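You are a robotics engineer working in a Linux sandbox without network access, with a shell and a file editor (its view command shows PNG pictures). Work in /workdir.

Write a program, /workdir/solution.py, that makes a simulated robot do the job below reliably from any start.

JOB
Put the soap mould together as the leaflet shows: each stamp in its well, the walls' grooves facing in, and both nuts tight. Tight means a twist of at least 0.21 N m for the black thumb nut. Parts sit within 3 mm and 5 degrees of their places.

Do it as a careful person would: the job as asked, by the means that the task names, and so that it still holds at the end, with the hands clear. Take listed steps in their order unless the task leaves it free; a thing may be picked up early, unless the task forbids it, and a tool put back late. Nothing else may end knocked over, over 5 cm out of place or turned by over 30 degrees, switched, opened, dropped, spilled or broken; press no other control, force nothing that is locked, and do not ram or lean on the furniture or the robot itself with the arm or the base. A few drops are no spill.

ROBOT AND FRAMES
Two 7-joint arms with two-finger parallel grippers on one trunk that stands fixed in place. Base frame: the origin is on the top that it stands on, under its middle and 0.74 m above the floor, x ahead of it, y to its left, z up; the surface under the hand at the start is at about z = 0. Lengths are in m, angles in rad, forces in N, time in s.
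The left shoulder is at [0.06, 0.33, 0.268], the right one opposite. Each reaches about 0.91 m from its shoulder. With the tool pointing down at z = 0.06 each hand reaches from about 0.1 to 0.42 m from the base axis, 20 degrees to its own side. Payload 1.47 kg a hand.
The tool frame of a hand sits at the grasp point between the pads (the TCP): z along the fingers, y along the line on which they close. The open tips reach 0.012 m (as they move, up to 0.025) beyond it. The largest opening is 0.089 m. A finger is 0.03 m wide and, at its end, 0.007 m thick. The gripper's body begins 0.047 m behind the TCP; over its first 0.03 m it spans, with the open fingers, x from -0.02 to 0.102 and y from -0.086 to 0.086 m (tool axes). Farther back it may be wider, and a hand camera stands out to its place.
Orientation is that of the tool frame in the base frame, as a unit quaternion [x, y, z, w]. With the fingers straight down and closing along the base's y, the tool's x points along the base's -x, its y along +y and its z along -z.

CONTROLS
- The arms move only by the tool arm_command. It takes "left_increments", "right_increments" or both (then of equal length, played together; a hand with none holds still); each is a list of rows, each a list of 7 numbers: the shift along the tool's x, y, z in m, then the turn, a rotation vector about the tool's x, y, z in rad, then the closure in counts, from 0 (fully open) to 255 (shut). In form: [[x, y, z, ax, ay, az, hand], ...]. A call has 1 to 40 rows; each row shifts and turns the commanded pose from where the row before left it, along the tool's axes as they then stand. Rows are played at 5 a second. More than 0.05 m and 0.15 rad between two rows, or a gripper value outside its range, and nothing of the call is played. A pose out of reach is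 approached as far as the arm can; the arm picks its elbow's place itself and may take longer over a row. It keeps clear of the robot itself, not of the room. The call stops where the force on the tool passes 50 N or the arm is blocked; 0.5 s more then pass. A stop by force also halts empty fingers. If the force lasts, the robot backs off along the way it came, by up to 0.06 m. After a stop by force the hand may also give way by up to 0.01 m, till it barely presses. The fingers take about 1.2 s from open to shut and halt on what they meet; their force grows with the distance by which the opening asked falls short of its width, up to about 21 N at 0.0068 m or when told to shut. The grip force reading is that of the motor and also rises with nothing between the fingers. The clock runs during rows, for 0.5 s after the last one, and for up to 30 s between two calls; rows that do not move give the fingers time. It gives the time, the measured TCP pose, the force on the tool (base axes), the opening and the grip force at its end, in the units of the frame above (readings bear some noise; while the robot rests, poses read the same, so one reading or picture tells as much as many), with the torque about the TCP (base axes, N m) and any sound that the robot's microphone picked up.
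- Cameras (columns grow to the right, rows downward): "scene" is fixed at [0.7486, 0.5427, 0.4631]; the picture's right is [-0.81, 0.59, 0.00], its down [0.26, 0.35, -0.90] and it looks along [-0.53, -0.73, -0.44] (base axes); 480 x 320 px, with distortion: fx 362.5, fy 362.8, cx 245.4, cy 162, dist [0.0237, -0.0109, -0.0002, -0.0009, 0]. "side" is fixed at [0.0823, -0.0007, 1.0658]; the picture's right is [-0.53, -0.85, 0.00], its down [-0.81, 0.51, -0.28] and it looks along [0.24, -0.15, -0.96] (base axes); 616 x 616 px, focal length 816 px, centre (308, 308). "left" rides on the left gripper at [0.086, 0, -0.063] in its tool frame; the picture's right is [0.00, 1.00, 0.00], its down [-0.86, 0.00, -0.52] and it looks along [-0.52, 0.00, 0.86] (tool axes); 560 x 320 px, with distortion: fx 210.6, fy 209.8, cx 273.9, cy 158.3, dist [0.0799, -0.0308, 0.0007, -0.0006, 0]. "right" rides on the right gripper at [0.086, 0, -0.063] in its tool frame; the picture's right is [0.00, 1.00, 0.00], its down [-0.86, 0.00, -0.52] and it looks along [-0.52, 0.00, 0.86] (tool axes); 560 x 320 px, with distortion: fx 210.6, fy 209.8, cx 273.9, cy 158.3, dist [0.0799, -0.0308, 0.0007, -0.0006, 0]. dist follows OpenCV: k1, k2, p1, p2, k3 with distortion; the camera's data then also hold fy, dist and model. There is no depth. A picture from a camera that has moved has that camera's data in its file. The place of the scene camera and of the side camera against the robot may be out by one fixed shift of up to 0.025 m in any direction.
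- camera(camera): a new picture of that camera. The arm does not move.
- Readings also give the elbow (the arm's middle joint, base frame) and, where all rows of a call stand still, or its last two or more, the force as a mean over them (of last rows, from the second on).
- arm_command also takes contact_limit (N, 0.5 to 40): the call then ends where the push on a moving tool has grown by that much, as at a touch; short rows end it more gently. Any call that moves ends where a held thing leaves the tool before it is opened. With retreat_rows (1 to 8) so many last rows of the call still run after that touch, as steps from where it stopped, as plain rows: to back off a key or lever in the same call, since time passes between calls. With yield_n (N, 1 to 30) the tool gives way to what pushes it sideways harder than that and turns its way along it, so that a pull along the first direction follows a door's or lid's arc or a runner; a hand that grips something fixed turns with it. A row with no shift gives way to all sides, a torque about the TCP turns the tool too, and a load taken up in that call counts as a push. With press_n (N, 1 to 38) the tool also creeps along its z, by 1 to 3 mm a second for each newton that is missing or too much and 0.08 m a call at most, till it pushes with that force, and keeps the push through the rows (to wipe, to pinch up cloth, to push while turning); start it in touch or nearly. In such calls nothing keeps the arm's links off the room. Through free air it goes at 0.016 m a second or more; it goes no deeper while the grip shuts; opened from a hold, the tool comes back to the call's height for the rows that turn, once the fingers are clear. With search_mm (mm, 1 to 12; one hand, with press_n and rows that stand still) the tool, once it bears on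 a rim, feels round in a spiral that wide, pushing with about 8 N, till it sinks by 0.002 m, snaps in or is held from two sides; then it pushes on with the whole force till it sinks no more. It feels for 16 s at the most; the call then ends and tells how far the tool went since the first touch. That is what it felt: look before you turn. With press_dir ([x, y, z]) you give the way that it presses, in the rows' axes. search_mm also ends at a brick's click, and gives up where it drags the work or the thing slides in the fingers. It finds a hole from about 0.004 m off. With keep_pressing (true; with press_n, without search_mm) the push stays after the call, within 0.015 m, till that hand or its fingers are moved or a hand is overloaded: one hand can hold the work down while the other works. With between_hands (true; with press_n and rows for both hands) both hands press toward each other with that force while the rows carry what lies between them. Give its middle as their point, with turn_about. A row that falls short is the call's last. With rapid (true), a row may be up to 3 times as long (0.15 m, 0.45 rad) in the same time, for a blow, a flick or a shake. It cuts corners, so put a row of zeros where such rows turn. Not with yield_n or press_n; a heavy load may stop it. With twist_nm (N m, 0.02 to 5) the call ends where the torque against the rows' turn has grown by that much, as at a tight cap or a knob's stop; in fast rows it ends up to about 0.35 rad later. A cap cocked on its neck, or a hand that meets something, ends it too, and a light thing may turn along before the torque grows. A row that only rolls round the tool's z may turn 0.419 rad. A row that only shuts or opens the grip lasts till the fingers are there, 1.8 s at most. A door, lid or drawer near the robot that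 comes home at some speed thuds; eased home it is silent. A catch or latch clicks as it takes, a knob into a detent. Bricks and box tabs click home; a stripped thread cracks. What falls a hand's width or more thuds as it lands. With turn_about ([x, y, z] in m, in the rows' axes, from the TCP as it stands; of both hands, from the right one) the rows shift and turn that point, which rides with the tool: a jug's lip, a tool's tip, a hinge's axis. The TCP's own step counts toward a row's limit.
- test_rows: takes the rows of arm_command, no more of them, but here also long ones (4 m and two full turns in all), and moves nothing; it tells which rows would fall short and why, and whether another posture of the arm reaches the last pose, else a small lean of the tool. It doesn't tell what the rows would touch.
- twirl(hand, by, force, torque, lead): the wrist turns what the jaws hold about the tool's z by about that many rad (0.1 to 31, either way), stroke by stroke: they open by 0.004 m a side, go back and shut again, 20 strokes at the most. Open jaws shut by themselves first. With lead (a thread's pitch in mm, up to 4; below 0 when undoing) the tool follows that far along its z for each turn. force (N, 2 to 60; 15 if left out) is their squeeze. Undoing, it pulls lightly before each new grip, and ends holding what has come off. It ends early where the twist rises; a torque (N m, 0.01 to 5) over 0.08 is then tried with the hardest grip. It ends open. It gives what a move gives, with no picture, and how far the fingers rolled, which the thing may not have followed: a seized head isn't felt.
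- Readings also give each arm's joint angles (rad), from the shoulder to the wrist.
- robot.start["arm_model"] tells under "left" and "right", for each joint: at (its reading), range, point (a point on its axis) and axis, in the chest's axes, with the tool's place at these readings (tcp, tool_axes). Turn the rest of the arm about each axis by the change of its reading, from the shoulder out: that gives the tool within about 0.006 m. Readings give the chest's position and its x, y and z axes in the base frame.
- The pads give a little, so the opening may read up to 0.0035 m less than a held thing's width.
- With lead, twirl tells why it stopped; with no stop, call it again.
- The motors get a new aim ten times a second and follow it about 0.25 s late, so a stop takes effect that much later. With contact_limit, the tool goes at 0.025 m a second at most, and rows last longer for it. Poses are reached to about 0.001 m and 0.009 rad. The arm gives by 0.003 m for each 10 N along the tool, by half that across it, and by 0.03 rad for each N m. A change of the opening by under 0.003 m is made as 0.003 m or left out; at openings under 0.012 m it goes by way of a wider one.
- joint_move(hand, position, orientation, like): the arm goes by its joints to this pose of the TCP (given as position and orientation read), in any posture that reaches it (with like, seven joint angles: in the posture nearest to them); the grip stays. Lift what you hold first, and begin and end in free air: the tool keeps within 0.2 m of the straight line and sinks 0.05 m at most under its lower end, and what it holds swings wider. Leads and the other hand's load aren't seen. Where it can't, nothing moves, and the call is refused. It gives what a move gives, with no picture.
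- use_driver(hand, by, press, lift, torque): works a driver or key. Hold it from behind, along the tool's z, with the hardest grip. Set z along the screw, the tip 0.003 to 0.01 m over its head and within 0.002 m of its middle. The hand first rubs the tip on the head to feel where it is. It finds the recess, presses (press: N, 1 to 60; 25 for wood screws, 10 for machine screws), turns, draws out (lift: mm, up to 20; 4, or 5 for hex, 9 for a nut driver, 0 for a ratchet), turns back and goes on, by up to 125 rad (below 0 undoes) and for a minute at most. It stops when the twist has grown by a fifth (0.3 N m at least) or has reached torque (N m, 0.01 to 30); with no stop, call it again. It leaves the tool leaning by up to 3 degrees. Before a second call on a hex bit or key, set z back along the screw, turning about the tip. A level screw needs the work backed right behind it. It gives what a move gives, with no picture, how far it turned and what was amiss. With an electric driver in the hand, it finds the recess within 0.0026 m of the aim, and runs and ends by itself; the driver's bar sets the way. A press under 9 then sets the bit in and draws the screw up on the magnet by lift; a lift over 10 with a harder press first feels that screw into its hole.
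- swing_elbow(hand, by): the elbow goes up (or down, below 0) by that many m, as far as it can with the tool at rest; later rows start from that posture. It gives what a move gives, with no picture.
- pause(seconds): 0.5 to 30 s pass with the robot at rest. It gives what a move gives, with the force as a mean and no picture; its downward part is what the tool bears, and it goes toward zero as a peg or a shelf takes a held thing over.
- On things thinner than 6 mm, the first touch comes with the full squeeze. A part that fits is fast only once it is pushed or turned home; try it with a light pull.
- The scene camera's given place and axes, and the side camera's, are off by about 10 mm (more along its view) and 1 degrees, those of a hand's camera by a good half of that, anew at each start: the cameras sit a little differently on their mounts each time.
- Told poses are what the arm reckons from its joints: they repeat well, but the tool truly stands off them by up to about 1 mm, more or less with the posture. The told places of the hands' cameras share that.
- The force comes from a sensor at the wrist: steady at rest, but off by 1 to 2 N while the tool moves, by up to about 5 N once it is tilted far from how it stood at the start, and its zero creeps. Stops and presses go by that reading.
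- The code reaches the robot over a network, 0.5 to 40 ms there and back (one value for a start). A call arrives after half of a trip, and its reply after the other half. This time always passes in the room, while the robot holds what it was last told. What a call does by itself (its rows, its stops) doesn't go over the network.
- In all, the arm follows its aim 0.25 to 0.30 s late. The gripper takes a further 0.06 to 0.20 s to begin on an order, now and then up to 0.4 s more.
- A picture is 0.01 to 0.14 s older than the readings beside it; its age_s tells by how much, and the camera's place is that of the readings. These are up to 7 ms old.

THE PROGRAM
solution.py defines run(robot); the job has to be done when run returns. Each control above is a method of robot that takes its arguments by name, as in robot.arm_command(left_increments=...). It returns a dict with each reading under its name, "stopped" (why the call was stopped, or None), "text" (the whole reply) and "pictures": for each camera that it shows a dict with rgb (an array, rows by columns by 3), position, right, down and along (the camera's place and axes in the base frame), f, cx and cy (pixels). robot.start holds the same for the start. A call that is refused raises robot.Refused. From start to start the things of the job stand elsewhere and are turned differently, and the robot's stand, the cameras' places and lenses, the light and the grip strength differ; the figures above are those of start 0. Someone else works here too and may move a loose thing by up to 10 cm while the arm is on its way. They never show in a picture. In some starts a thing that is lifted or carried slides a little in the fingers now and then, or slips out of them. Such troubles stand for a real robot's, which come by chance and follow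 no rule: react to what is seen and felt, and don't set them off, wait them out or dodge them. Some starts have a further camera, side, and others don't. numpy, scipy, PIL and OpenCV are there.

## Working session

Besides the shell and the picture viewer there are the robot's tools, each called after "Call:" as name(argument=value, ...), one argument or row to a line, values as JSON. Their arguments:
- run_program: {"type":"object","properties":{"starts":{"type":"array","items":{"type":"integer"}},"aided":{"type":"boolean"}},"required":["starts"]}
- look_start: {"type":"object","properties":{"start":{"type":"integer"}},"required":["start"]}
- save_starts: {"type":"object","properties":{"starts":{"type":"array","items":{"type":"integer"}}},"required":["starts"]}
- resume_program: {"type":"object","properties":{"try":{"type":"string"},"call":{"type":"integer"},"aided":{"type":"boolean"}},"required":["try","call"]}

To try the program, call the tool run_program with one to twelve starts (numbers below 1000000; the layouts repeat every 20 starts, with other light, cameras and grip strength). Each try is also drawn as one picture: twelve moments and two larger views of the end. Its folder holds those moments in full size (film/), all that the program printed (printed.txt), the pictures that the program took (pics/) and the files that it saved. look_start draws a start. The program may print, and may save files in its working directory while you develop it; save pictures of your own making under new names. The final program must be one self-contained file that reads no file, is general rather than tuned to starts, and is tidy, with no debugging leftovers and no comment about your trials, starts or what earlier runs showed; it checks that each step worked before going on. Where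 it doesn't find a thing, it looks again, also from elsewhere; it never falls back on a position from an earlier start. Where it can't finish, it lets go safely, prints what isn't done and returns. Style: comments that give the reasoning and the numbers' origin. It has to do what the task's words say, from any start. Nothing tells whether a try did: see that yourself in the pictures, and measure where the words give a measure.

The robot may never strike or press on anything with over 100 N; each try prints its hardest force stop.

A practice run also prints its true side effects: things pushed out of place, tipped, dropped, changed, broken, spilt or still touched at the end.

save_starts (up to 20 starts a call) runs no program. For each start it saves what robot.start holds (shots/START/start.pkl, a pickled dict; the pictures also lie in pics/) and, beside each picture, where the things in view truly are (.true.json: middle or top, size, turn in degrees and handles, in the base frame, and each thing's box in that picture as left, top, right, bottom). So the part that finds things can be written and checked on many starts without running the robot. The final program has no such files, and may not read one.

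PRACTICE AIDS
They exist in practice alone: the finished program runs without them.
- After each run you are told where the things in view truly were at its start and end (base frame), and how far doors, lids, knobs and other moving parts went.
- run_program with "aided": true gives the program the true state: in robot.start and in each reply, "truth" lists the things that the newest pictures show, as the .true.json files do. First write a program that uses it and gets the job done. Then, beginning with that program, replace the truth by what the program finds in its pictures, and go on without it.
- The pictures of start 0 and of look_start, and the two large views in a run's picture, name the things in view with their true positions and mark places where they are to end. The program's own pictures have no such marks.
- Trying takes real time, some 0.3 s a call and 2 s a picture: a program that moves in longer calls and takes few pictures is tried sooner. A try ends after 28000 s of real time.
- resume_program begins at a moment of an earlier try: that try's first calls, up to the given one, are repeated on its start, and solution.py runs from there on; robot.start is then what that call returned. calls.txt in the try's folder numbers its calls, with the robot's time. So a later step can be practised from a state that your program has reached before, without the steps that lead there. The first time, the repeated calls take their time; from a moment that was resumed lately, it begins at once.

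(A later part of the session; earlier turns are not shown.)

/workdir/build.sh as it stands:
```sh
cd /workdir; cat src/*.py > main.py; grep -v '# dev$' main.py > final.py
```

```bash
cd /workdir; cat src/10_head.py src/50_hand.py
```

```text
"""Puts the soap mould together in the leaflet's order."""
import itertools
from functools import cache

import cv2
import numpy as np
from scipy import fft
from scipy.spatial.transform import Rotation
import sys; sys.path.insert(0, '/workdir'); from dev import dev, recorder  # dev

MM = 0.001
DEG = np.pi / 180
EX, EY, EZ = np.eye(3)


# --------------------------------------------------------------------------------------
# Poses are 4 x 4 matrices; lengths are in m.
# --------------------------------------------------------------------------------------

def shift(x=0.0, y=0.0, z=0.0):
    pose = np.eye(4)
    pose[:3, 3] = x, y, z
    return pose


def turn(axis, angle=1.0):
    pose = np.eye(4)
    pose[:3, :3] = cv2.Rodrigues(np.asarray(axis, float) * angle)[0]
    return pose


def step(six):
    """The pose that a shift and a rotation vector describe, as in a row of arm_command."""
    return shift(*six[:3]) @ turn(six[3:6])


def six_of(pose):
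    return np.r_[pose[:3, 3], Rotation.from_matrix(pose[:3, :3]).as_rotvec()]


def inv(pose):
    return np.linalg.inv(pose)


def apply(pose, points):
    return np.asarray(points, float) @ pose[:3, :3].T + pose[:3, 3]


def unit(vectors):
    return vectors / np.maximum(np.linalg.norm(vectors, axis=-1, keepdims=True), 1e-12)


def yaw_of(pose):
    return np.arctan2(pose[1, 0], pose[0, 0])


def wrap(angle):
    return (angle + np.pi) % (2 * np.pi) - np.pi


def distance(first, second, lever=0.05):
    """How far two poses are apart, with their turn counted at the end of a lever."""
    return np.linalg.norm(six_of(inv(first) @ second) * np.repeat([1, lever], 3))


def turned_about(pose, point, yaw):
    return shift(*point) @ turn(EZ, yaw) @ shift(*-point) @ pose


def pointing_down(position, yaw):
    """A tool pose with the fingers down and the camera's side (the tool's x) towards yaw."""
    return shift(*position) @ turn(EZ, yaw) @ turn(EX, np.pi)



# --------------------------------------------------------------------------------------
# Moving a hand
# --------------------------------------------------------------------------------------

CAMERA_IN_TOOL = np.array([[0.0, -0.8563, -0.5164, 0.086],
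                           [1.0, 0.0, 0.0, 0.0],
                           [0.0, -0.5164, 0.8563, -0.063],
                           [0.0, 0.0, 0.0, 1.0]])
COUNTS = [255, 225, 200, 150, 100, 50, 0]                       # closure against opening, as read
OPENINGS = [0.0, 0.0101, 0.0187, 0.0367, 0.0538, 0.0722, 0.0889]
WIDE = OPENINGS[-1]
SAFE = 0.125            # above the studs with the nuts on them, the tallest things but the leaflet
ELBOW_OUT = 0.40        # the forearm stands 0.11 out from the elbow, and furniture may be near


class Mishap(Exception):
    """A step did not work out; the part is looked for anew and the step is tried again."""


class Impasse(Exception):
    """The job cannot go on."""


class Blocked(Mishap):
    """A hand did not get to a pose."""


class Slip(Mishap):
    def __init__(self, kind, pose):
        super().__init__(f"the {kind.name} slipped out of the fingers")
        self.kind, self.pose = kind, pose


class Load:
    """A part in the fingers, with its pose in the tool's frame."""

    def __init__(self, kind, grip, pose):
        self.kind, self.grip, self.pose = kind, grip, pose

    def follow(self, view):
        """Corrects the pose if a picture shows that the part has slid; tells whether it has.

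        One view tells little about depth. But between the pads a part can only sink and swing, and
        it is taken to have done the least that explains the picture. A disc's swing does no harm.
        """
        to_part, start = inv(self.pose), view.tool @ self.pose
        down, axis = to_part[:3, :3] @ unit(view.tool[2, :3] * [-1, 0, -1]), to_part[:3, 1]
        pads = apply(to_part, [0, 0, tip_reach(self.grip.width) - 8 * MM])
        # Besides, a plate may be gripped a little off its place, and a disc's rounded edges make it look farther off.
        slack = -2.5 * unit(apply(inv(start), view.pose[:3, 3])) if self.kind.round else 0.8 * np.cross(down, axis)
        motions = np.array([np.r_[slack * MM, 0, 0, 0], np.r_[down * MM, 0, 0, 0], np.r_[np.cross(pads, axis), axis] * DEG])

        def slid(slack, sink, swing):
            return shift(*pads) @ turn(axis, swing * DEG) @ shift(*-pads) @ step(np.dot([slack, sink], motions[:2]))

        def best(guesses, spreads):
            fits = [fit([view], self.kind.shape, start @ slid(*guess), [0.2 * MM] * 3 + [0.1 * DEG] * 3, (4, 3, 2, 1.5),
                        motions=motions * np.array(spreads)[:, None]) for guess in itertools.product(*guesses)]
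            found = max(fits, key=lambda found: found.support * min(found.count, 0.8 * fits[0].count))
            return found.support, *np.linalg.lstsq(motions.T, six_of(inv(start) @ found.pose), rcond=None)[0][1:]

        still = best([(0, 1, -1), [0], [0]], [1, 0, 0])
        sunk = best([(0, 1, -1), (2, 4, 6, 8), [0]], [1, 1.5, 0])
        swung = still if self.kind.round else best([[0], (1, -2, 4, 7), (3, -3, 6, -6, 9, -9, 12, -12)], [1, 1.5, 2])
        dev("  in hand", np.array(still), np.array(sunk), np.array(swung))  # dev
        if swung[0] > max(still[0], sunk[0]) + 0.12 and abs(swung[2]) > 2.5:
            self.pose = self.pose @ slid(0, *swung[1:])
        elif sunk[0] > still[0] + 0.1 and sunk[1] > 2:
            self.pose = self.pose @ slid(0, sunk[1], 0)
        else:
            return False
        dev("  SLID", to_part @ self.pose)  # dev
        return True


def raised(pose, height):
    return shift(z=height) @ pose


def way_out(tool):
    """The steepest way out from between the pads."""
    return unit(EZ - tool[2, 1] * tool[:3, 1])


def line(begin, end, pace=0.03, spin=0.12):
    """The poses of the rows that lead straight from one pose to another."""
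    way, roll = end[:3, 3] - begin[:3, 3], six_of(inv(begin) @ end)[3:]
    count = int(np.ceil(max(np.linalg.norm(way) / pace, np.linalg.norm(roll) / spin, 1) - 1e-6))
    return [shift(*(t * way)) @ begin @ turn(roll, t) for t in np.arange(1, count + 1) / count]


def looking(at, yaw, lean, distance):
    """The tool pose that has a point in the middle of its picture. A lean raises the camera's side."""
    pose = pointing_down([0, 0, 0], yaw) @ turn(EY, lean)
    camera = pose @ CAMERA_IN_TOOL
    return shift(*(np.asarray(at) - distance * camera[:3, 2] - camera[:3, 3])) @ pose


class Arm:
    """The joints of one arm. Left to itself, the arm swings its elbow out as the tool turns and
    does not mind the room, so long ways are gone by the joints, in postures chosen here."""

    def __init__(self, start, name):
        model = start["arm_model"][name]
        self.at, self.range, self.axes = (np.array(model[key], float) for key in ("at", "range", "axis"))
        self.points = np.array(model["point"]) + start["chest position"]
        self.tool = shift(*np.add(model["tcp"], start["chest position"]))
        self.tool[:3, :3] = Rotation.from_matrix(np.transpose(model["tool_axes"])).as_matrix()
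        self.shoulder = self.points[0]
        self.side = np.sign(self.shoulder[1])
        # Elbow and wrist keep off their stops and off the straight line, so that rows can go on from there.
        self.range += [0.12, -0.12]
        self.range[3], self.range[5, 0] = (0.25, 3.12), 0.12

    def bearing(self, point):
        return np.arctan2(*(point[:2] - self.shoulder[:2])[::-1])

    def radius(self, point):
        return np.linalg.norm(point[:2] - self.shoulder[:2])

    def outside(self, point, radius):
        """The point, moved away from the shoulder's axis if it is nearer than that."""
        return point + (point - self.shoulder) * [1, 1, 0] * max(0, radius / self.radius(point) - 1)

    def links(self, joints):
        """The joints' points and axes and the tool's pose at these angles."""
        motion, points, axes = np.eye(4), [], []
        for point, axis, angle in zip(self.points, self.axes, joints - self.at):
            points.append(motion[:3, :3] @ point + motion[:3, 3])
            axes.append(motion[:3, :3] @ axis)
            joint = turn(axis, angle)
            joint[:3, 3] = point - joint[:3, :3] @ point
            motion = motion @ joint
        return np.array(points), np.array(axes), motion @ self.tool

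    def solve(self, pose, joints):
        """Newton steps to a pose with the third joint held; gives the angles or None."""
        joints, free = np.array(joints, float), [0, 1, 3, 4, 5, 6]
        for _ in range(25):
            points, axes, tool = self.links(joints)
            error = np.r_[pose[:3, 3] - tool[:3, 3], cv2.Rodrigues(pose[:3, :3] @ tool[:3, :3].T)[0].ravel()]
            if abs(error).max() < 1e-3:
                joints = wrap(joints)
                return joints if ((self.range[:, 0] < joints) & (joints < self.range[:, 1])).all() else None
            rates = np.c_[np.cross(axes, tool[:3, 3] - points), axes][free]
            change = np.linalg.solve(rates @ rates.T + 1e-4 * np.eye(6), rates @ error)
            joints[free] += change / max(1, abs(change).max() / 0.6)
        return None

    def elbow_out(self, joints):
        return self.side * self.links(joints)[0][3, 1]

    def wrist_turn(self, pose):
        """About the last joint's angle: the way out from the shoulder against the camera's side."""
        sideways = pose[:3, 0] + np.cross(EZ, pose[:3, 1])
        return wrap(self.bearing(pose[:3, 3]) - np.arctan2(sideways[1], sideways[0]))

    def posture(self, pose, like=None):
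        """The angles for a pose, with the elbow as in 'like' or as upright as may be; else None."""
        wrist = pose[:3, 3] - 0.2 * pose[:3, 2]
        # The robot refuses to take a hand this near to the other arm's shoulder.
        if min(self.radius(point * [1, -1, 1]) for point in (wrist, pose[:3, 3])) < 0.225:
            return None
        bearing = self.bearing(wrist)
        guesses = [[bearing, -0.2, swivel, 2.0, 0, 1.3, self.wrist_turn(pose)]
                   for swivel in (0, 0.35, -0.35, 0.7, -0.7, 1.05, -1.05)]
        for guess in guesses if like is None else [like] + guesses:
            joints = self.solve(pose, guess)
            # Inwards the camera's pole stands between the arms.
            if joints is not None and 0.16 < self.elbow_out(joints) < ELBOW_OUT:
                return joints
        return None

    def route(self, begin, end, boxes, obstacles, splits=3):
        """Postures that lead from one to another, going straight in the joints, or None."""
        way = [begin + t * (end - begin) for t in np.linspace(0, 1, 13)]
        tools = [self.links(joints)[2] for joints in way]
        swept = [moved(boxes, tool) for tool in tools]
        # Nowhere on the way may things be much worse than they are at its ends.
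        margins = np.array([(lowest(some) - SAFE + 0.01, clearance(some, obstacles) - 0.015,
                             ELBOW_OUT + 0.015 - self.elbow_out(joints)) for some, joints in zip(swept, way)])
        if (margins >= np.minimum(0, np.minimum(margins[0], margins[-1]) - 2 * MM)).all():
            return [end]
        for lift in (0.03, 0.09) if splits else ():
            middle = tools[6].copy()
            middle[:3, 3] = self.outside((tools[0][:3, 3] + tools[-1][:3, 3]) / 2, 0.27) + lift * EZ
            between = self.posture(middle)
            first = between is not None and self.route(begin, between, boxes, obstacles, splits - 1)
            second = first and self.route(between, end, boxes, obstacles, splits - 1)
            if second:
                return first + second
        return None


class Hand(Arm):
    """An arm at work. Rows count from the commanded pose, so that is tracked as 'aim'."""

    def __init__(self, robot, name):
        super().__init__(robot.start, name)
        self.robot, self.name = robot, name
        self.closure = 0
        self.mount = np.eye(4)      # where the camera truly sits, against where it is told to
        self.load = None
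        self.note(robot.start)
        self.aim = self.pose.copy()

    def note(self, reply):
        self.reply = reply
        self.pose = shift(*reply[self.name + "_position"])
        self.pose[:3, :3] = Rotation.from_quat(reply[self.name + "_orientation"]).as_matrix()
        self.joints = np.array(reply[self.name + "_joint angles"])
        self.opening = reply[self.name + "_opening"]
        self.force = np.array(reply.get(self.name + "_mean force", reply[self.name + "_ft_force"]))
        self.torque = np.array(reply[self.name + "_wrist_torque"])  # dev
        return reply

    def check_load(self):
        if self.load and self.opening < 0.4 * self.load.grip.width:
            load, self.load = self.load, None
            raise Slip(load.kind, self.pose @ load.pose)

    def held(self):
        return moved(self.load.kind.shape.boxes, self.load.pose) if self.load else []

    def boxes(self):
        return gripper_boxes(self.opening) + self.held()

    def over(self, tool):
        """The pose above this one at which the hand and its load are at a safe height."""
        return raised(tool, max(0, SAFE - lowest(moved(self.boxes(), tool))))

    def rows(self, poses):
        steps = [[*map(float, six_of(inv(a) @ b)), self.closure] for a, b in zip([self.aim] + poses, poses)]
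        return {self.name + "_increments": steps}

    def play(self, poses, **options):
        """Runs through the poses; tells whether it got to the end."""
        poses = [pose for begin, end in zip([self.aim] + poses, poses) for pose in line(begin, end)]
        for first in range(0, len(poses), 40):
            part = poses[first:first + 40]
            reply = self.note(self.robot.arm_command(**self.rows(part), **options))
            done = not reply["stopped"] and "hand out of reach" not in reply["text"]
            if "row's line" in (reply["stopped"] or ""):
                passed = [self.aim] + [pose for begin, end in zip([self.aim] + part, part)
                                       for pose in line(begin, end, 0.2 * MM)]
                self.aim = min(passed, key=lambda pose: np.linalg.norm(pose[:3, 3] - self.pose[:3, 3]))
            else:
                self.aim = part[-1] if done else self.pose.copy()
            self.check_load()
            if not done:
                return False
        return True

    def move(self, target, pace=0.03, settle=0, **options):
        """Goes straight. The arm needs two rows at rest to settle for a picture."""
        return self.play(line(self.aim, target, pace) + [target] * settle, **options)

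    def reaches(self, target):
        return "every row is in reach" in self.robot.test_rows(**self.rows(line(self.aim, target)))["text"]

    def rise(self):
        if lowest(moved(self.boxes(), self.aim)) < SAFE - 5 * MM:
            self.move(self.over(self.aim))

    def travel(self, target, obstacles, like=None):
        """Goes to a pose by way of a safe height."""
        self.rise()
        end = self.posture(target, like)
        route = end is not None and self.route(self.joints, end, self.boxes(), obstacles)
        if not route:
            raise Blocked(f"the {self.name} hand has no way to {target[:3, 3].round(2)}")
        for joints in route:
            pose = target if joints is end else self.links(joints)[2]
            try:
                reply = self.note(self.robot.joint_move(
                    hand=self.name, position=pose[:3, 3].tolist(), like=joints.tolist(),
                    orientation=Rotation.from_matrix(pose[:3, :3]).as_quat().tolist()))
            except self.robot.Refused as refusal:
                raise Blocked(f"the {self.name} hand may not go to {pose[:3, 3].round(2)}: {refusal}")
            self.aim = self.pose.copy() if reply["stopped"] else pose
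            self.check_load()
            if reply["stopped"]:
                raise Blocked(f"the {self.name} hand was stopped: {reply['stopped']}")

    def open_to(self, width):
        self.load = None
        self.closure = int(round(np.interp(width, OPENINGS, COUNTS)))
        self.play([self.aim])

    def twirl(self, **options):
        reply = self.note(self.robot.twirl(hand=self.name, **options))
        self.aim, self.closure = self.pose.copy(), int(np.interp(self.opening, OPENINGS, COUNTS))
        return reply

    def look(self):
        return View(self.robot.camera(camera=self.name)["pictures"][self.name], self)
```

```bash
cd /workdir; cat src/55_grips.py src/16_parts.py
```

```text
# --------------------------------------------------------------------------------------
# Choosing grips
# --------------------------------------------------------------------------------------

class Grip:
    """A way to hold a part: the tool's pose in the part's frame and the width between the pads."""

    def __init__(self, tips, width, cost, straight):
        self.tool, self.width, self.cost, self.straight = tips @ shift(z=-tip_reach(width)), width, cost, straight


@cache
def grips_of(kind):
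    """Every grip that is worth a try. Leaning about the closing line takes the wrist away from the
    shoulder for parts close to it; grips off the middle dodge neighbours."""
    grips, down = [], turn(EX, np.pi)
    if kind.round:
        # A stamp stands 9.5 mm out of its well, and the tips have to stay above the base.
        faces = [(np.eye(4), (13, 9, 6)), (down, (14, 11))] if kind is NUT else [(np.eye(4), (8, 6, 4.5)), (down, (8, 6, 4.5))]
        for face, depths in faces:
            for lean in np.array([0, 12, -12, 24, -24, 36, -36, 50, -50, 70, -70, 90]) * DEG:
                for rank, depth in enumerate(depths):
                    past = (depth * MM - kind.height / 2) * np.cos(lean) + (6 * MM if abs(lean) > 60 * DEG else 0)
                    # Sideways, the low corner of a leaning finger comes nearer to the middle.
                    for aside in {0, 8 * MM * np.sign(lean)}:
                        grips.append(Grip(face @ down @ turn(EY, lean) @ shift(aside, 0, past), kind.width,
                                          rank ** 2 + abs(lean) + 40 * abs(aside), lean == 0))
        if kind is NUT:     # held by its hub, it leaves the wheel free for the other hand
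            grips.append(Grip(shift(z=(HUB_HEIGHT - 0.8) * MM - kind.height / 2), 2 * HUB_RADIUS * MM, 1, True))
        # One that stands on its edge in a tight place can also be taken by its faces.
        return grips + [Grip(turn(EX, np.pi / 2) @ shift(aside * MM, 0, kind.width / 2 - depth * MM) @ down, kind.height,
                             1 + rank ** 2 + (aside / 8) ** 2, False)
                        for rank, depth in enumerate((20, 12, 6)) for aside in (0, 10, -10, 17, -17)]
    end = kind.length / 2 - 10 * MM
    offsets = [x for x in np.array([0, 14, 27, 40, 55]) * MM if x < end - 5 * MM] + [end, end + 12 * MM] * (kind is not BAR)
    for quarter in range(4):
        width, height = (kind.height, kind.width) if quarter % 2 else (kind.width, kind.height)
        # The shallowest grip keeps the fingers' ribs out of a narrow gap.
        for rank, depth in enumerate(sorted({min(depth * MM, height - 1.2 * MM) for depth in (18, 13, 7)}, reverse=True)):
            for offset in {side * x for x in offsets for side in (-1, 1)}:
                for lean in np.array([0, 10, -10, 20, -20, 30, -30]) * DEG:
                    for yaw in (0, np.pi):
                        tips = (turn(EX, quarter * np.pi / 2) @ shift(offset, 0, height / 2 - depth)
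                                @ turn(EZ, yaw) @ down @ turn(EY, lean))
                        cost = 1.5 * rank ** 2 + (offset / 0.03) ** 2 + abs(lean) + 15 * (abs(offset) > end)
                        grips.append(Grip(tips, width, cost, lean == 0))
    return grips


class Hold:
    """A hand at a part: the tool's pose, the arm's posture, how wide the fingers open there, and a cost."""

    def __init__(self, hand, grip, tool, opening, cost, joints=None):
        self.hand, self.grip, self.tool, self.opening, self.cost, self.joints = hand, grip, tool, opening, cost, joints


def is_barred(barred, hand, tool):
    return any(other is hand and distance(bad, tool) < 8 * MM for other, bad in barred)


class Site:
    """Where a part is to be taken or left: the poses it may have there and what stands around.

    'gaps' are the gaps between pad and part to try for the open fingers, the widest first. If the
    pose only stands in for the part's true one, its true boxes are given as 'askew'.
    """

    def __init__(self, kind, poses, obstacles, floor, gaps, barred=(), costs=None, steepest=42 * DEG, askew=()):
        self.kind, self.floor, self.gaps, self.barred, self.steepest = kind, floor, gaps, barred, steepest
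        self.askew = list(askew)
        self.poses = np.array([pose @ alike for pose in poses for alike in kind.alike])
        self.costs = np.repeat(costs or [0] * len(poses), len(kind.alike))
        place = poses[0][:3, 3]
        self.obstacles = [box for box in obstacles
                          if np.linalg.norm((box.pose[:3, 3] - place)[:2]) < np.linalg.norm(box.half) + 0.3]

    def tools(self, grip):
        """The tool's poses for a grip that come from above, with the cost of their slant."""
        tools = self.poses @ grip.tool
        tilts, slopes = np.arccos(np.clip(-tools[:, 2, 2], -1, 1)), np.arcsin(abs(tools[:, 2, 1]).clip(0, 1))
        # Across a disc, there is always a level line to close along.
        good = (tilts < self.steepest) & (slopes < (9 * DEG if self.kind.round and grip.width > self.kind.height else self.steepest))
        return list(zip(tools[good], (self.costs + (tilts / (20 * DEG)) ** 2 + (slopes / (6 * DEG)) ** 2 * self.kind.round)[good]))

    def least(self, grip):
        return min((cost for _, cost in self.tools(grip)), default=np.inf)

    def hold(self, hand, grip, limit=np.inf):
        """The cheapest hold with a grip that is free and in reach, or None."""
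        holds = []
        for tool, cost in self.tools(grip):
            if (cost > limit or lowest(moved(finger_boxes(grip.width), tool)) < self.floor
                    or is_barred(self.barred, hand, tool)):
                continue
            cost += (hand.wrist_turn(tool) / 2.4) ** 4
            # Things that are not looked for, as the bin, are up to 0.07 high.
            cost += (max(0, 0.075 - lowest([CAMERA_BOX.moved(tool)])) / 0.02) ** 2
            for gap in self.gaps:
                opening = max(grip.width + 2 * gap, 0.0135)   # narrower openings are reached by way of a wider one
                room = clearance(moved(gripper_boxes(opening), tool), self.obstacles + self.askew)
                # Nothing else may be caught between the fingers as they shut.
                if room > min(1.2 * MM, gap / 2) and all(clearance(moved(finger_boxes(width), tool), self.obstacles) > -MM
                                                         for width in np.arange(grip.width, opening - 6 * MM, 0.012)):
                    holds.append(Hold(hand, grip, tool, opening, cost + (5 * MM / min(room, gap + MM, 0.012)) ** 2))
                    if room > gap:
                        break
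        for hold in sorted((hold for hold in holds if hold.cost < limit), key=lambda hold: hold.cost):
            hold.joints = hand.posture(hold.tool)
            above = raised(hold.tool, SAFE + self.kind.height - lowest(moved(finger_boxes(grip.width), hold.tool)) - 0.018)
            if hold.joints is not None and hand.posture(above, hold.joints) is not None:
                hold.cost += 6 * abs(hold.joints[2]) + (max(0, hold.joints[3] - 2.95) / 0.12) ** 2
                return hold
        return None


def direct_way(hands, grips, source, target):
    """The cheapest pair of holds that takes a part from one site to another in one grip, or None."""
    best, limit = None, np.inf
    for least, grip in sorted(((grip.cost + source.least(grip) + target.least(grip), grip) for grip in grips),
                              key=lambda pair: pair[0]):
        for hand in hands:
            if least + 1 >= limit:
                return best
            take = source.hold(hand, grip, limit - grip.cost)
            leave = take and target.hold(hand, grip, limit - grip.cost - take.cost)
            if leave and grip.cost + take.cost + leave.cost < limit:
                best, limit = (take, leave), grip.cost + take.cost + leave.cost
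    return best


def best_holds(hand, grips, site, most):
    holds = []
    for grip in sorted(grips, key=lambda grip: grip.cost + site.least(grip)):
        if len(holds) < most and np.isfinite(site.least(grip)):
            holds += filter(None, [site.hold(hand, grip)])
    return holds


def meeting(first, second):
    """A pose for a part, midway between the arms, at which each hand can have its tool pose on it."""
    (_, left), (_, right) = sorted((first, second), key=lambda pair: -pair[0].side)
    across = unit(right[:3, 2] - left[:3, 2])
    upright = np.eye(4)
    upright[:3, :3] = Rotation.align_vectors([EY], [across])[0].as_matrix()
    poses = [shift(0.36, 0, 0.23) @ turn(EY, angle * DEG) @ upright for angle in range(0, 360, 15)]
    # The hands should come from above and have their cameras turned away from the arms.
    for pose in sorted(poses, key=lambda pose: (pose @ (left + right))[2, 2] - 0.2 * (pose @ (left + right))[0, 0])[:8]:
        if all(hand.posture(pose @ tool @ shift(z=back)) is not None for hand, tool in (first, second) for back in (0, -0.07)):
            return pose
    return None


def handover_way(hands, grips, source, target):
    """For a part that lies on its side or upside down: a hold to take it, a grip for the other hand
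    from the side that is to be up, and the part's pose as it changes hands. None if there is none."""
    kind, options = source.kind, []
    for giver, taker in (hands, hands[::-1]):
        leaves = best_holds(taker, [grip for grip in grips if grip.straight], target, 10)
        for take in best_holds(giver, [grip for grip in grips if grip.straight or kind.round], source, 60) if leaves else ():
            giving = moved(gripper_boxes(take.opening) + finger_boxes(take.grip.width), take.grip.tool)
            for leave in leaves:
                for alike in kind.alike:
                    tool = alike @ leave.grip.tool
                    room = clearance(giving, moved(gripper_boxes(leave.grip.width + 0.02) + finger_boxes(leave.grip.width), tool))
                    if room > 2 * MM:
                        cost = take.cost + 0.1 * take.grip.cost + leave.cost + leave.grip.cost + (0.02 / room) ** 2
                        options.append((cost, take, leave, tool))
    for _, take, leave, tool in sorted(options, key=lambda option: option[0])[:40]:
        pose = meeting((take.hand, take.grip.tool), (leave.hand, tool))
        if pose is not None:
            return take, leave, tool, pose
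    return None

CUT = 2.6       # half the width of a groove or slot


def plate_shape(length, thickness, grooves=(), slots=(), slot_side=1):
    """A wall or divider, 40 high, about its middle. Grooves are on +y; slots reach half way."""
    a, b, shape = length / 2, thickness / 2, Shape(1.5)
    for up in (-1, 1):
        z, face = 20 * up, up * EZ
        through = list(slots) if up == slot_side else []
        for side in (-1, 1):
            cuts = through + list(grooves if side > 0 else [])
            ends = [-a] + [x + s * CUT for x in cuts for s in (-1, 1)] + [a]
            for begin, end in zip(ends[::2], ends[1::2]):
                shape.line([begin, side * b, z], [end, side * b, z], face, side * EY, 0.4)
            shape.line([side * a, -b, z], [side * a, b, z], face, side * EX, 1.5)
            shape.line([up * a, side * b, -20], [up * a, side * b, 20], up * EX, side * EY, 0.6)
            for x in grooves:
                shape.line([x + side * CUT, b - 4, z], [x + side * CUT, b, z], face, face, 1.5)
            for x in through:
                shape.line([x + side * CUT, -b, z], [x + side * CUT, b, z], face, face, 1.5)
            for x in slots:
                shape.line([x + up * CUT, side * b, 0], [x + up * CUT, side * b, 20 * slot_side],
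                           side * EY, side * EY, 0.6)
        for x in grooves:
            shape.line([x - CUT, b - 4, z], [x + CUT, b - 4, z], face, face)
            shape.line([x + up * CUT, b, -20], [x + up * CUT, b, 20], EY, EY, 0.6)
    shape.boxes = [Box.between([-a, a], [-b, b], [-20, 20])]
    return shape


def disc_shape(radius, low, high):
    shape = Shape(1.5)
    shape.circle([0, 0, low], radius, -EZ, outer=True)
    shape.circle([0, 0, high], radius, EZ, outer=True)
    # Three boxes turned against each other stand for the round.
    box = Box.between([-0.93 * radius, 0.93 * radius], [-radius / 2, radius / 2], [low, high])
    shape.boxes = [box.moved(turn(EZ, angle * DEG)) for angle in (0, 60, 120)]
    return shape


HUB_RADIUS, HUB_HEIGHT = 9, 5


def nut_shape():
    """A fluted wheel with a hub under it. In the hand's shadow, the hole is all that stands out."""
    shape = disc_shape(14.5, HUB_HEIGHT - 8.5, 8.5)
    shape.screens = [box.grown(-MM) for box in shape.boxes]
    shape.circle([0, 0, -8.5], HUB_RADIUS, -EZ, outer=True)
    for up in (-1, 1):
        shape.circle([0, 0, up * 8.5], 3.8, up * EZ, weight=2.5)
    shape.boxes.append(Box.between([-8, 8], [-8, 8], [-8.5, 0]))
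    return shape


def bar_shape():
    shape = Shape(2)
    for up in (-1, 1):
        for side in (-1, 1):
            shape.line([-121, side * 7, 6 * up], [121, side * 7, 6 * up], up * EZ, side * EY, 0.5)
            shape.circle([side * STUD_X, 0, 6 * up], 13, up * EZ, outer=True,
                         arc=(-145, 145) if side > 0 else (35, 325))
            shape.circle([side * STUD_X, 0, 6 * up], 4.6, up * EZ, weight=1.5)
    shape.boxes = [Box.between([-121, 121], [-7, 7], [-6, 6]),
                   Box.between([-145, -119], [-12, 12], [-6, 6]), Box.between([119, 145], [-12, 12], [-6, 6])]
    return shape


class Kind:
    """A sort of part, with its frame in its middle.

    'colour' has the ranges of hue (degrees), saturation (%) and value that it shows in light and
    shade. A half turn about an axis in 'same' changes nothing, one about 'twin' only its grooves,
    slots or hub. Its 'seats' are x, y, z and yaw on the base; it meets its guides 'entry' above them.
    """

    def __init__(self, name, size, shape, colour, seats, entry, same=(), twin=None):
        self.name, self.shape, self.colour, self.entry = name, shape, np.array(colour, float), entry * MM
        self.size = self.length, self.width, self.height = np.array(size) * MM
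        self.seats = [shift(x * MM, y * MM, z * MM) @ turn(EZ, yaw * DEG) for x, y, z, yaw in seats]
        self.round = self.length == self.width
        self.twins = [np.eye(4)] + ([] if twin is None else [turn(twin, np.pi)])
        self.alike = [np.eye(4)] + [turn(axis, np.pi) for axis in same]
        if self.round:
            self.alike = [turn(EZ, yaw * DEG) for yaw in range(0, 360, 15)]
        # Points just inside the solid, where its colour is to be seen.
        t = np.linspace(-1, 1, 12, endpoint=False)
        x, y = (0.3 * np.cos(np.pi * t), 0.3 * np.sin(np.pi * t)) if self.round else (0.4 * t, 0 * t)
        self.core = np.array([(a * self.length, b * self.width, side * (self.height / 2 - 1.5 * MM))
                              for a, b in zip(x, y) for side in (-1, 1)])

    def coloured(self, rgb):
        hue, saturation, value = np.moveaxis(cv2.cvtColor(np.float32(rgb), cv2.COLOR_RGB2HSV), -1, 0)
        # In the dark, grain and a colour cast make anything look saturated, so there it counts for less.
        saturation = 100 * saturation * value / (value + 30)
        low, high = self.colour.T
        return (((hue - low[0]) % 360 <= high[0] - low[0]) & (low[1] <= saturation)
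                & (saturation <= high[1]) & (low[2] <= value) & (value <= high[2]))

    def below_middle(self, pose):
        """How far the part reaches under its middle."""
        return -(self.shape.rows[:, :3] @ pose[2, :3]).min()


def stamp_kind(name, colour, x):
    seats = [(x, side * WELL_Y, 14.5 / 2 - WELL_DEPTH, 0) for side in (-1, 1)]
    return Kind(name + " stamp", (36, 36, 14.5), disc_shape(17.75, -7.25, 7.25), colour, seats, WELL_DEPTH)


# The leaflet has the lavender stamps on the left, the pine in the middle and the honey on the right.
STAMPS = [stamp_kind("lavender", [(245, 345), (13, 50), (30, 255)], -WELL_X),
          stamp_kind("pine", [(70, 160), (19, 55), (20, 190)], 0),
          stamp_kind("honey", [(31, 58), (45, 100), (55, 255)], WELL_X)]
WOOD = [(18, 50), (14, 58), (40, 255)]
LONG_WALL = Kind("long wall", (180, 10, 40), plate_shape(180, 10, grooves=(-31, 31)), WOOD,
                 [(0, -57, 20, 0), (0, 57, 20, 180)], POST_TOP, same=[EY], twin=EZ)
SHORT_WALL = Kind("short wall", (102, 10, 40), plate_shape(102, 10, grooves=(0,)), WOOD,
                  [(96, 0, 20, 90), (-96, 0, 20, -90)], POST_TOP, same=[EY], twin=EZ)
LONG_DIVIDER = Kind("long divider", (189, 4, 40), plate_shape(189, 4, slots=(-31, 31)), [(0, 360), (0, 36), (75, 255)],
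                    [(0, 0, 20, 0)], 40, same=[EZ], twin=EX)
CROSS_DIVIDER = Kind("cross divider", (111, 4, 40), plate_shape(111, 4, slots=(0,), slot_side=-1),
                     [(195, 235), (11, 60), (40, 255)], [(31, 0, 20, 90), (-31, 0, 20, 90)], 40, same=[EZ], twin=EX)
BAR = Kind("clamp bar", (290, 14, 12), bar_shape(), [(-15, 11), (24, 100), (50, 255)],
           [(0, 0, 46, 0)], STUD_TOP - 40, same=[EX, EY, EZ])
NUT = Kind("thumb nut", (30, 30, 17), nut_shape(), [(0, 360), (0, 30), (0, 130)],
           [(side * STUD_X, 0, 52 + 17 / 2, 0) for side in (-1, 1)], STUD_TOP - 52, twin=EX)
KINDS = STAMPS + [LONG_WALL, SHORT_WALL, LONG_DIVIDER, CROSS_DIVIDER, BAR, NUT]     # in the leaflet's order
```

```bash
cd /workdir; echo 4 > inject.txt; sh build.sh; cp main.py solution.py; cp -r src src_024
```

```text
(no output)
```

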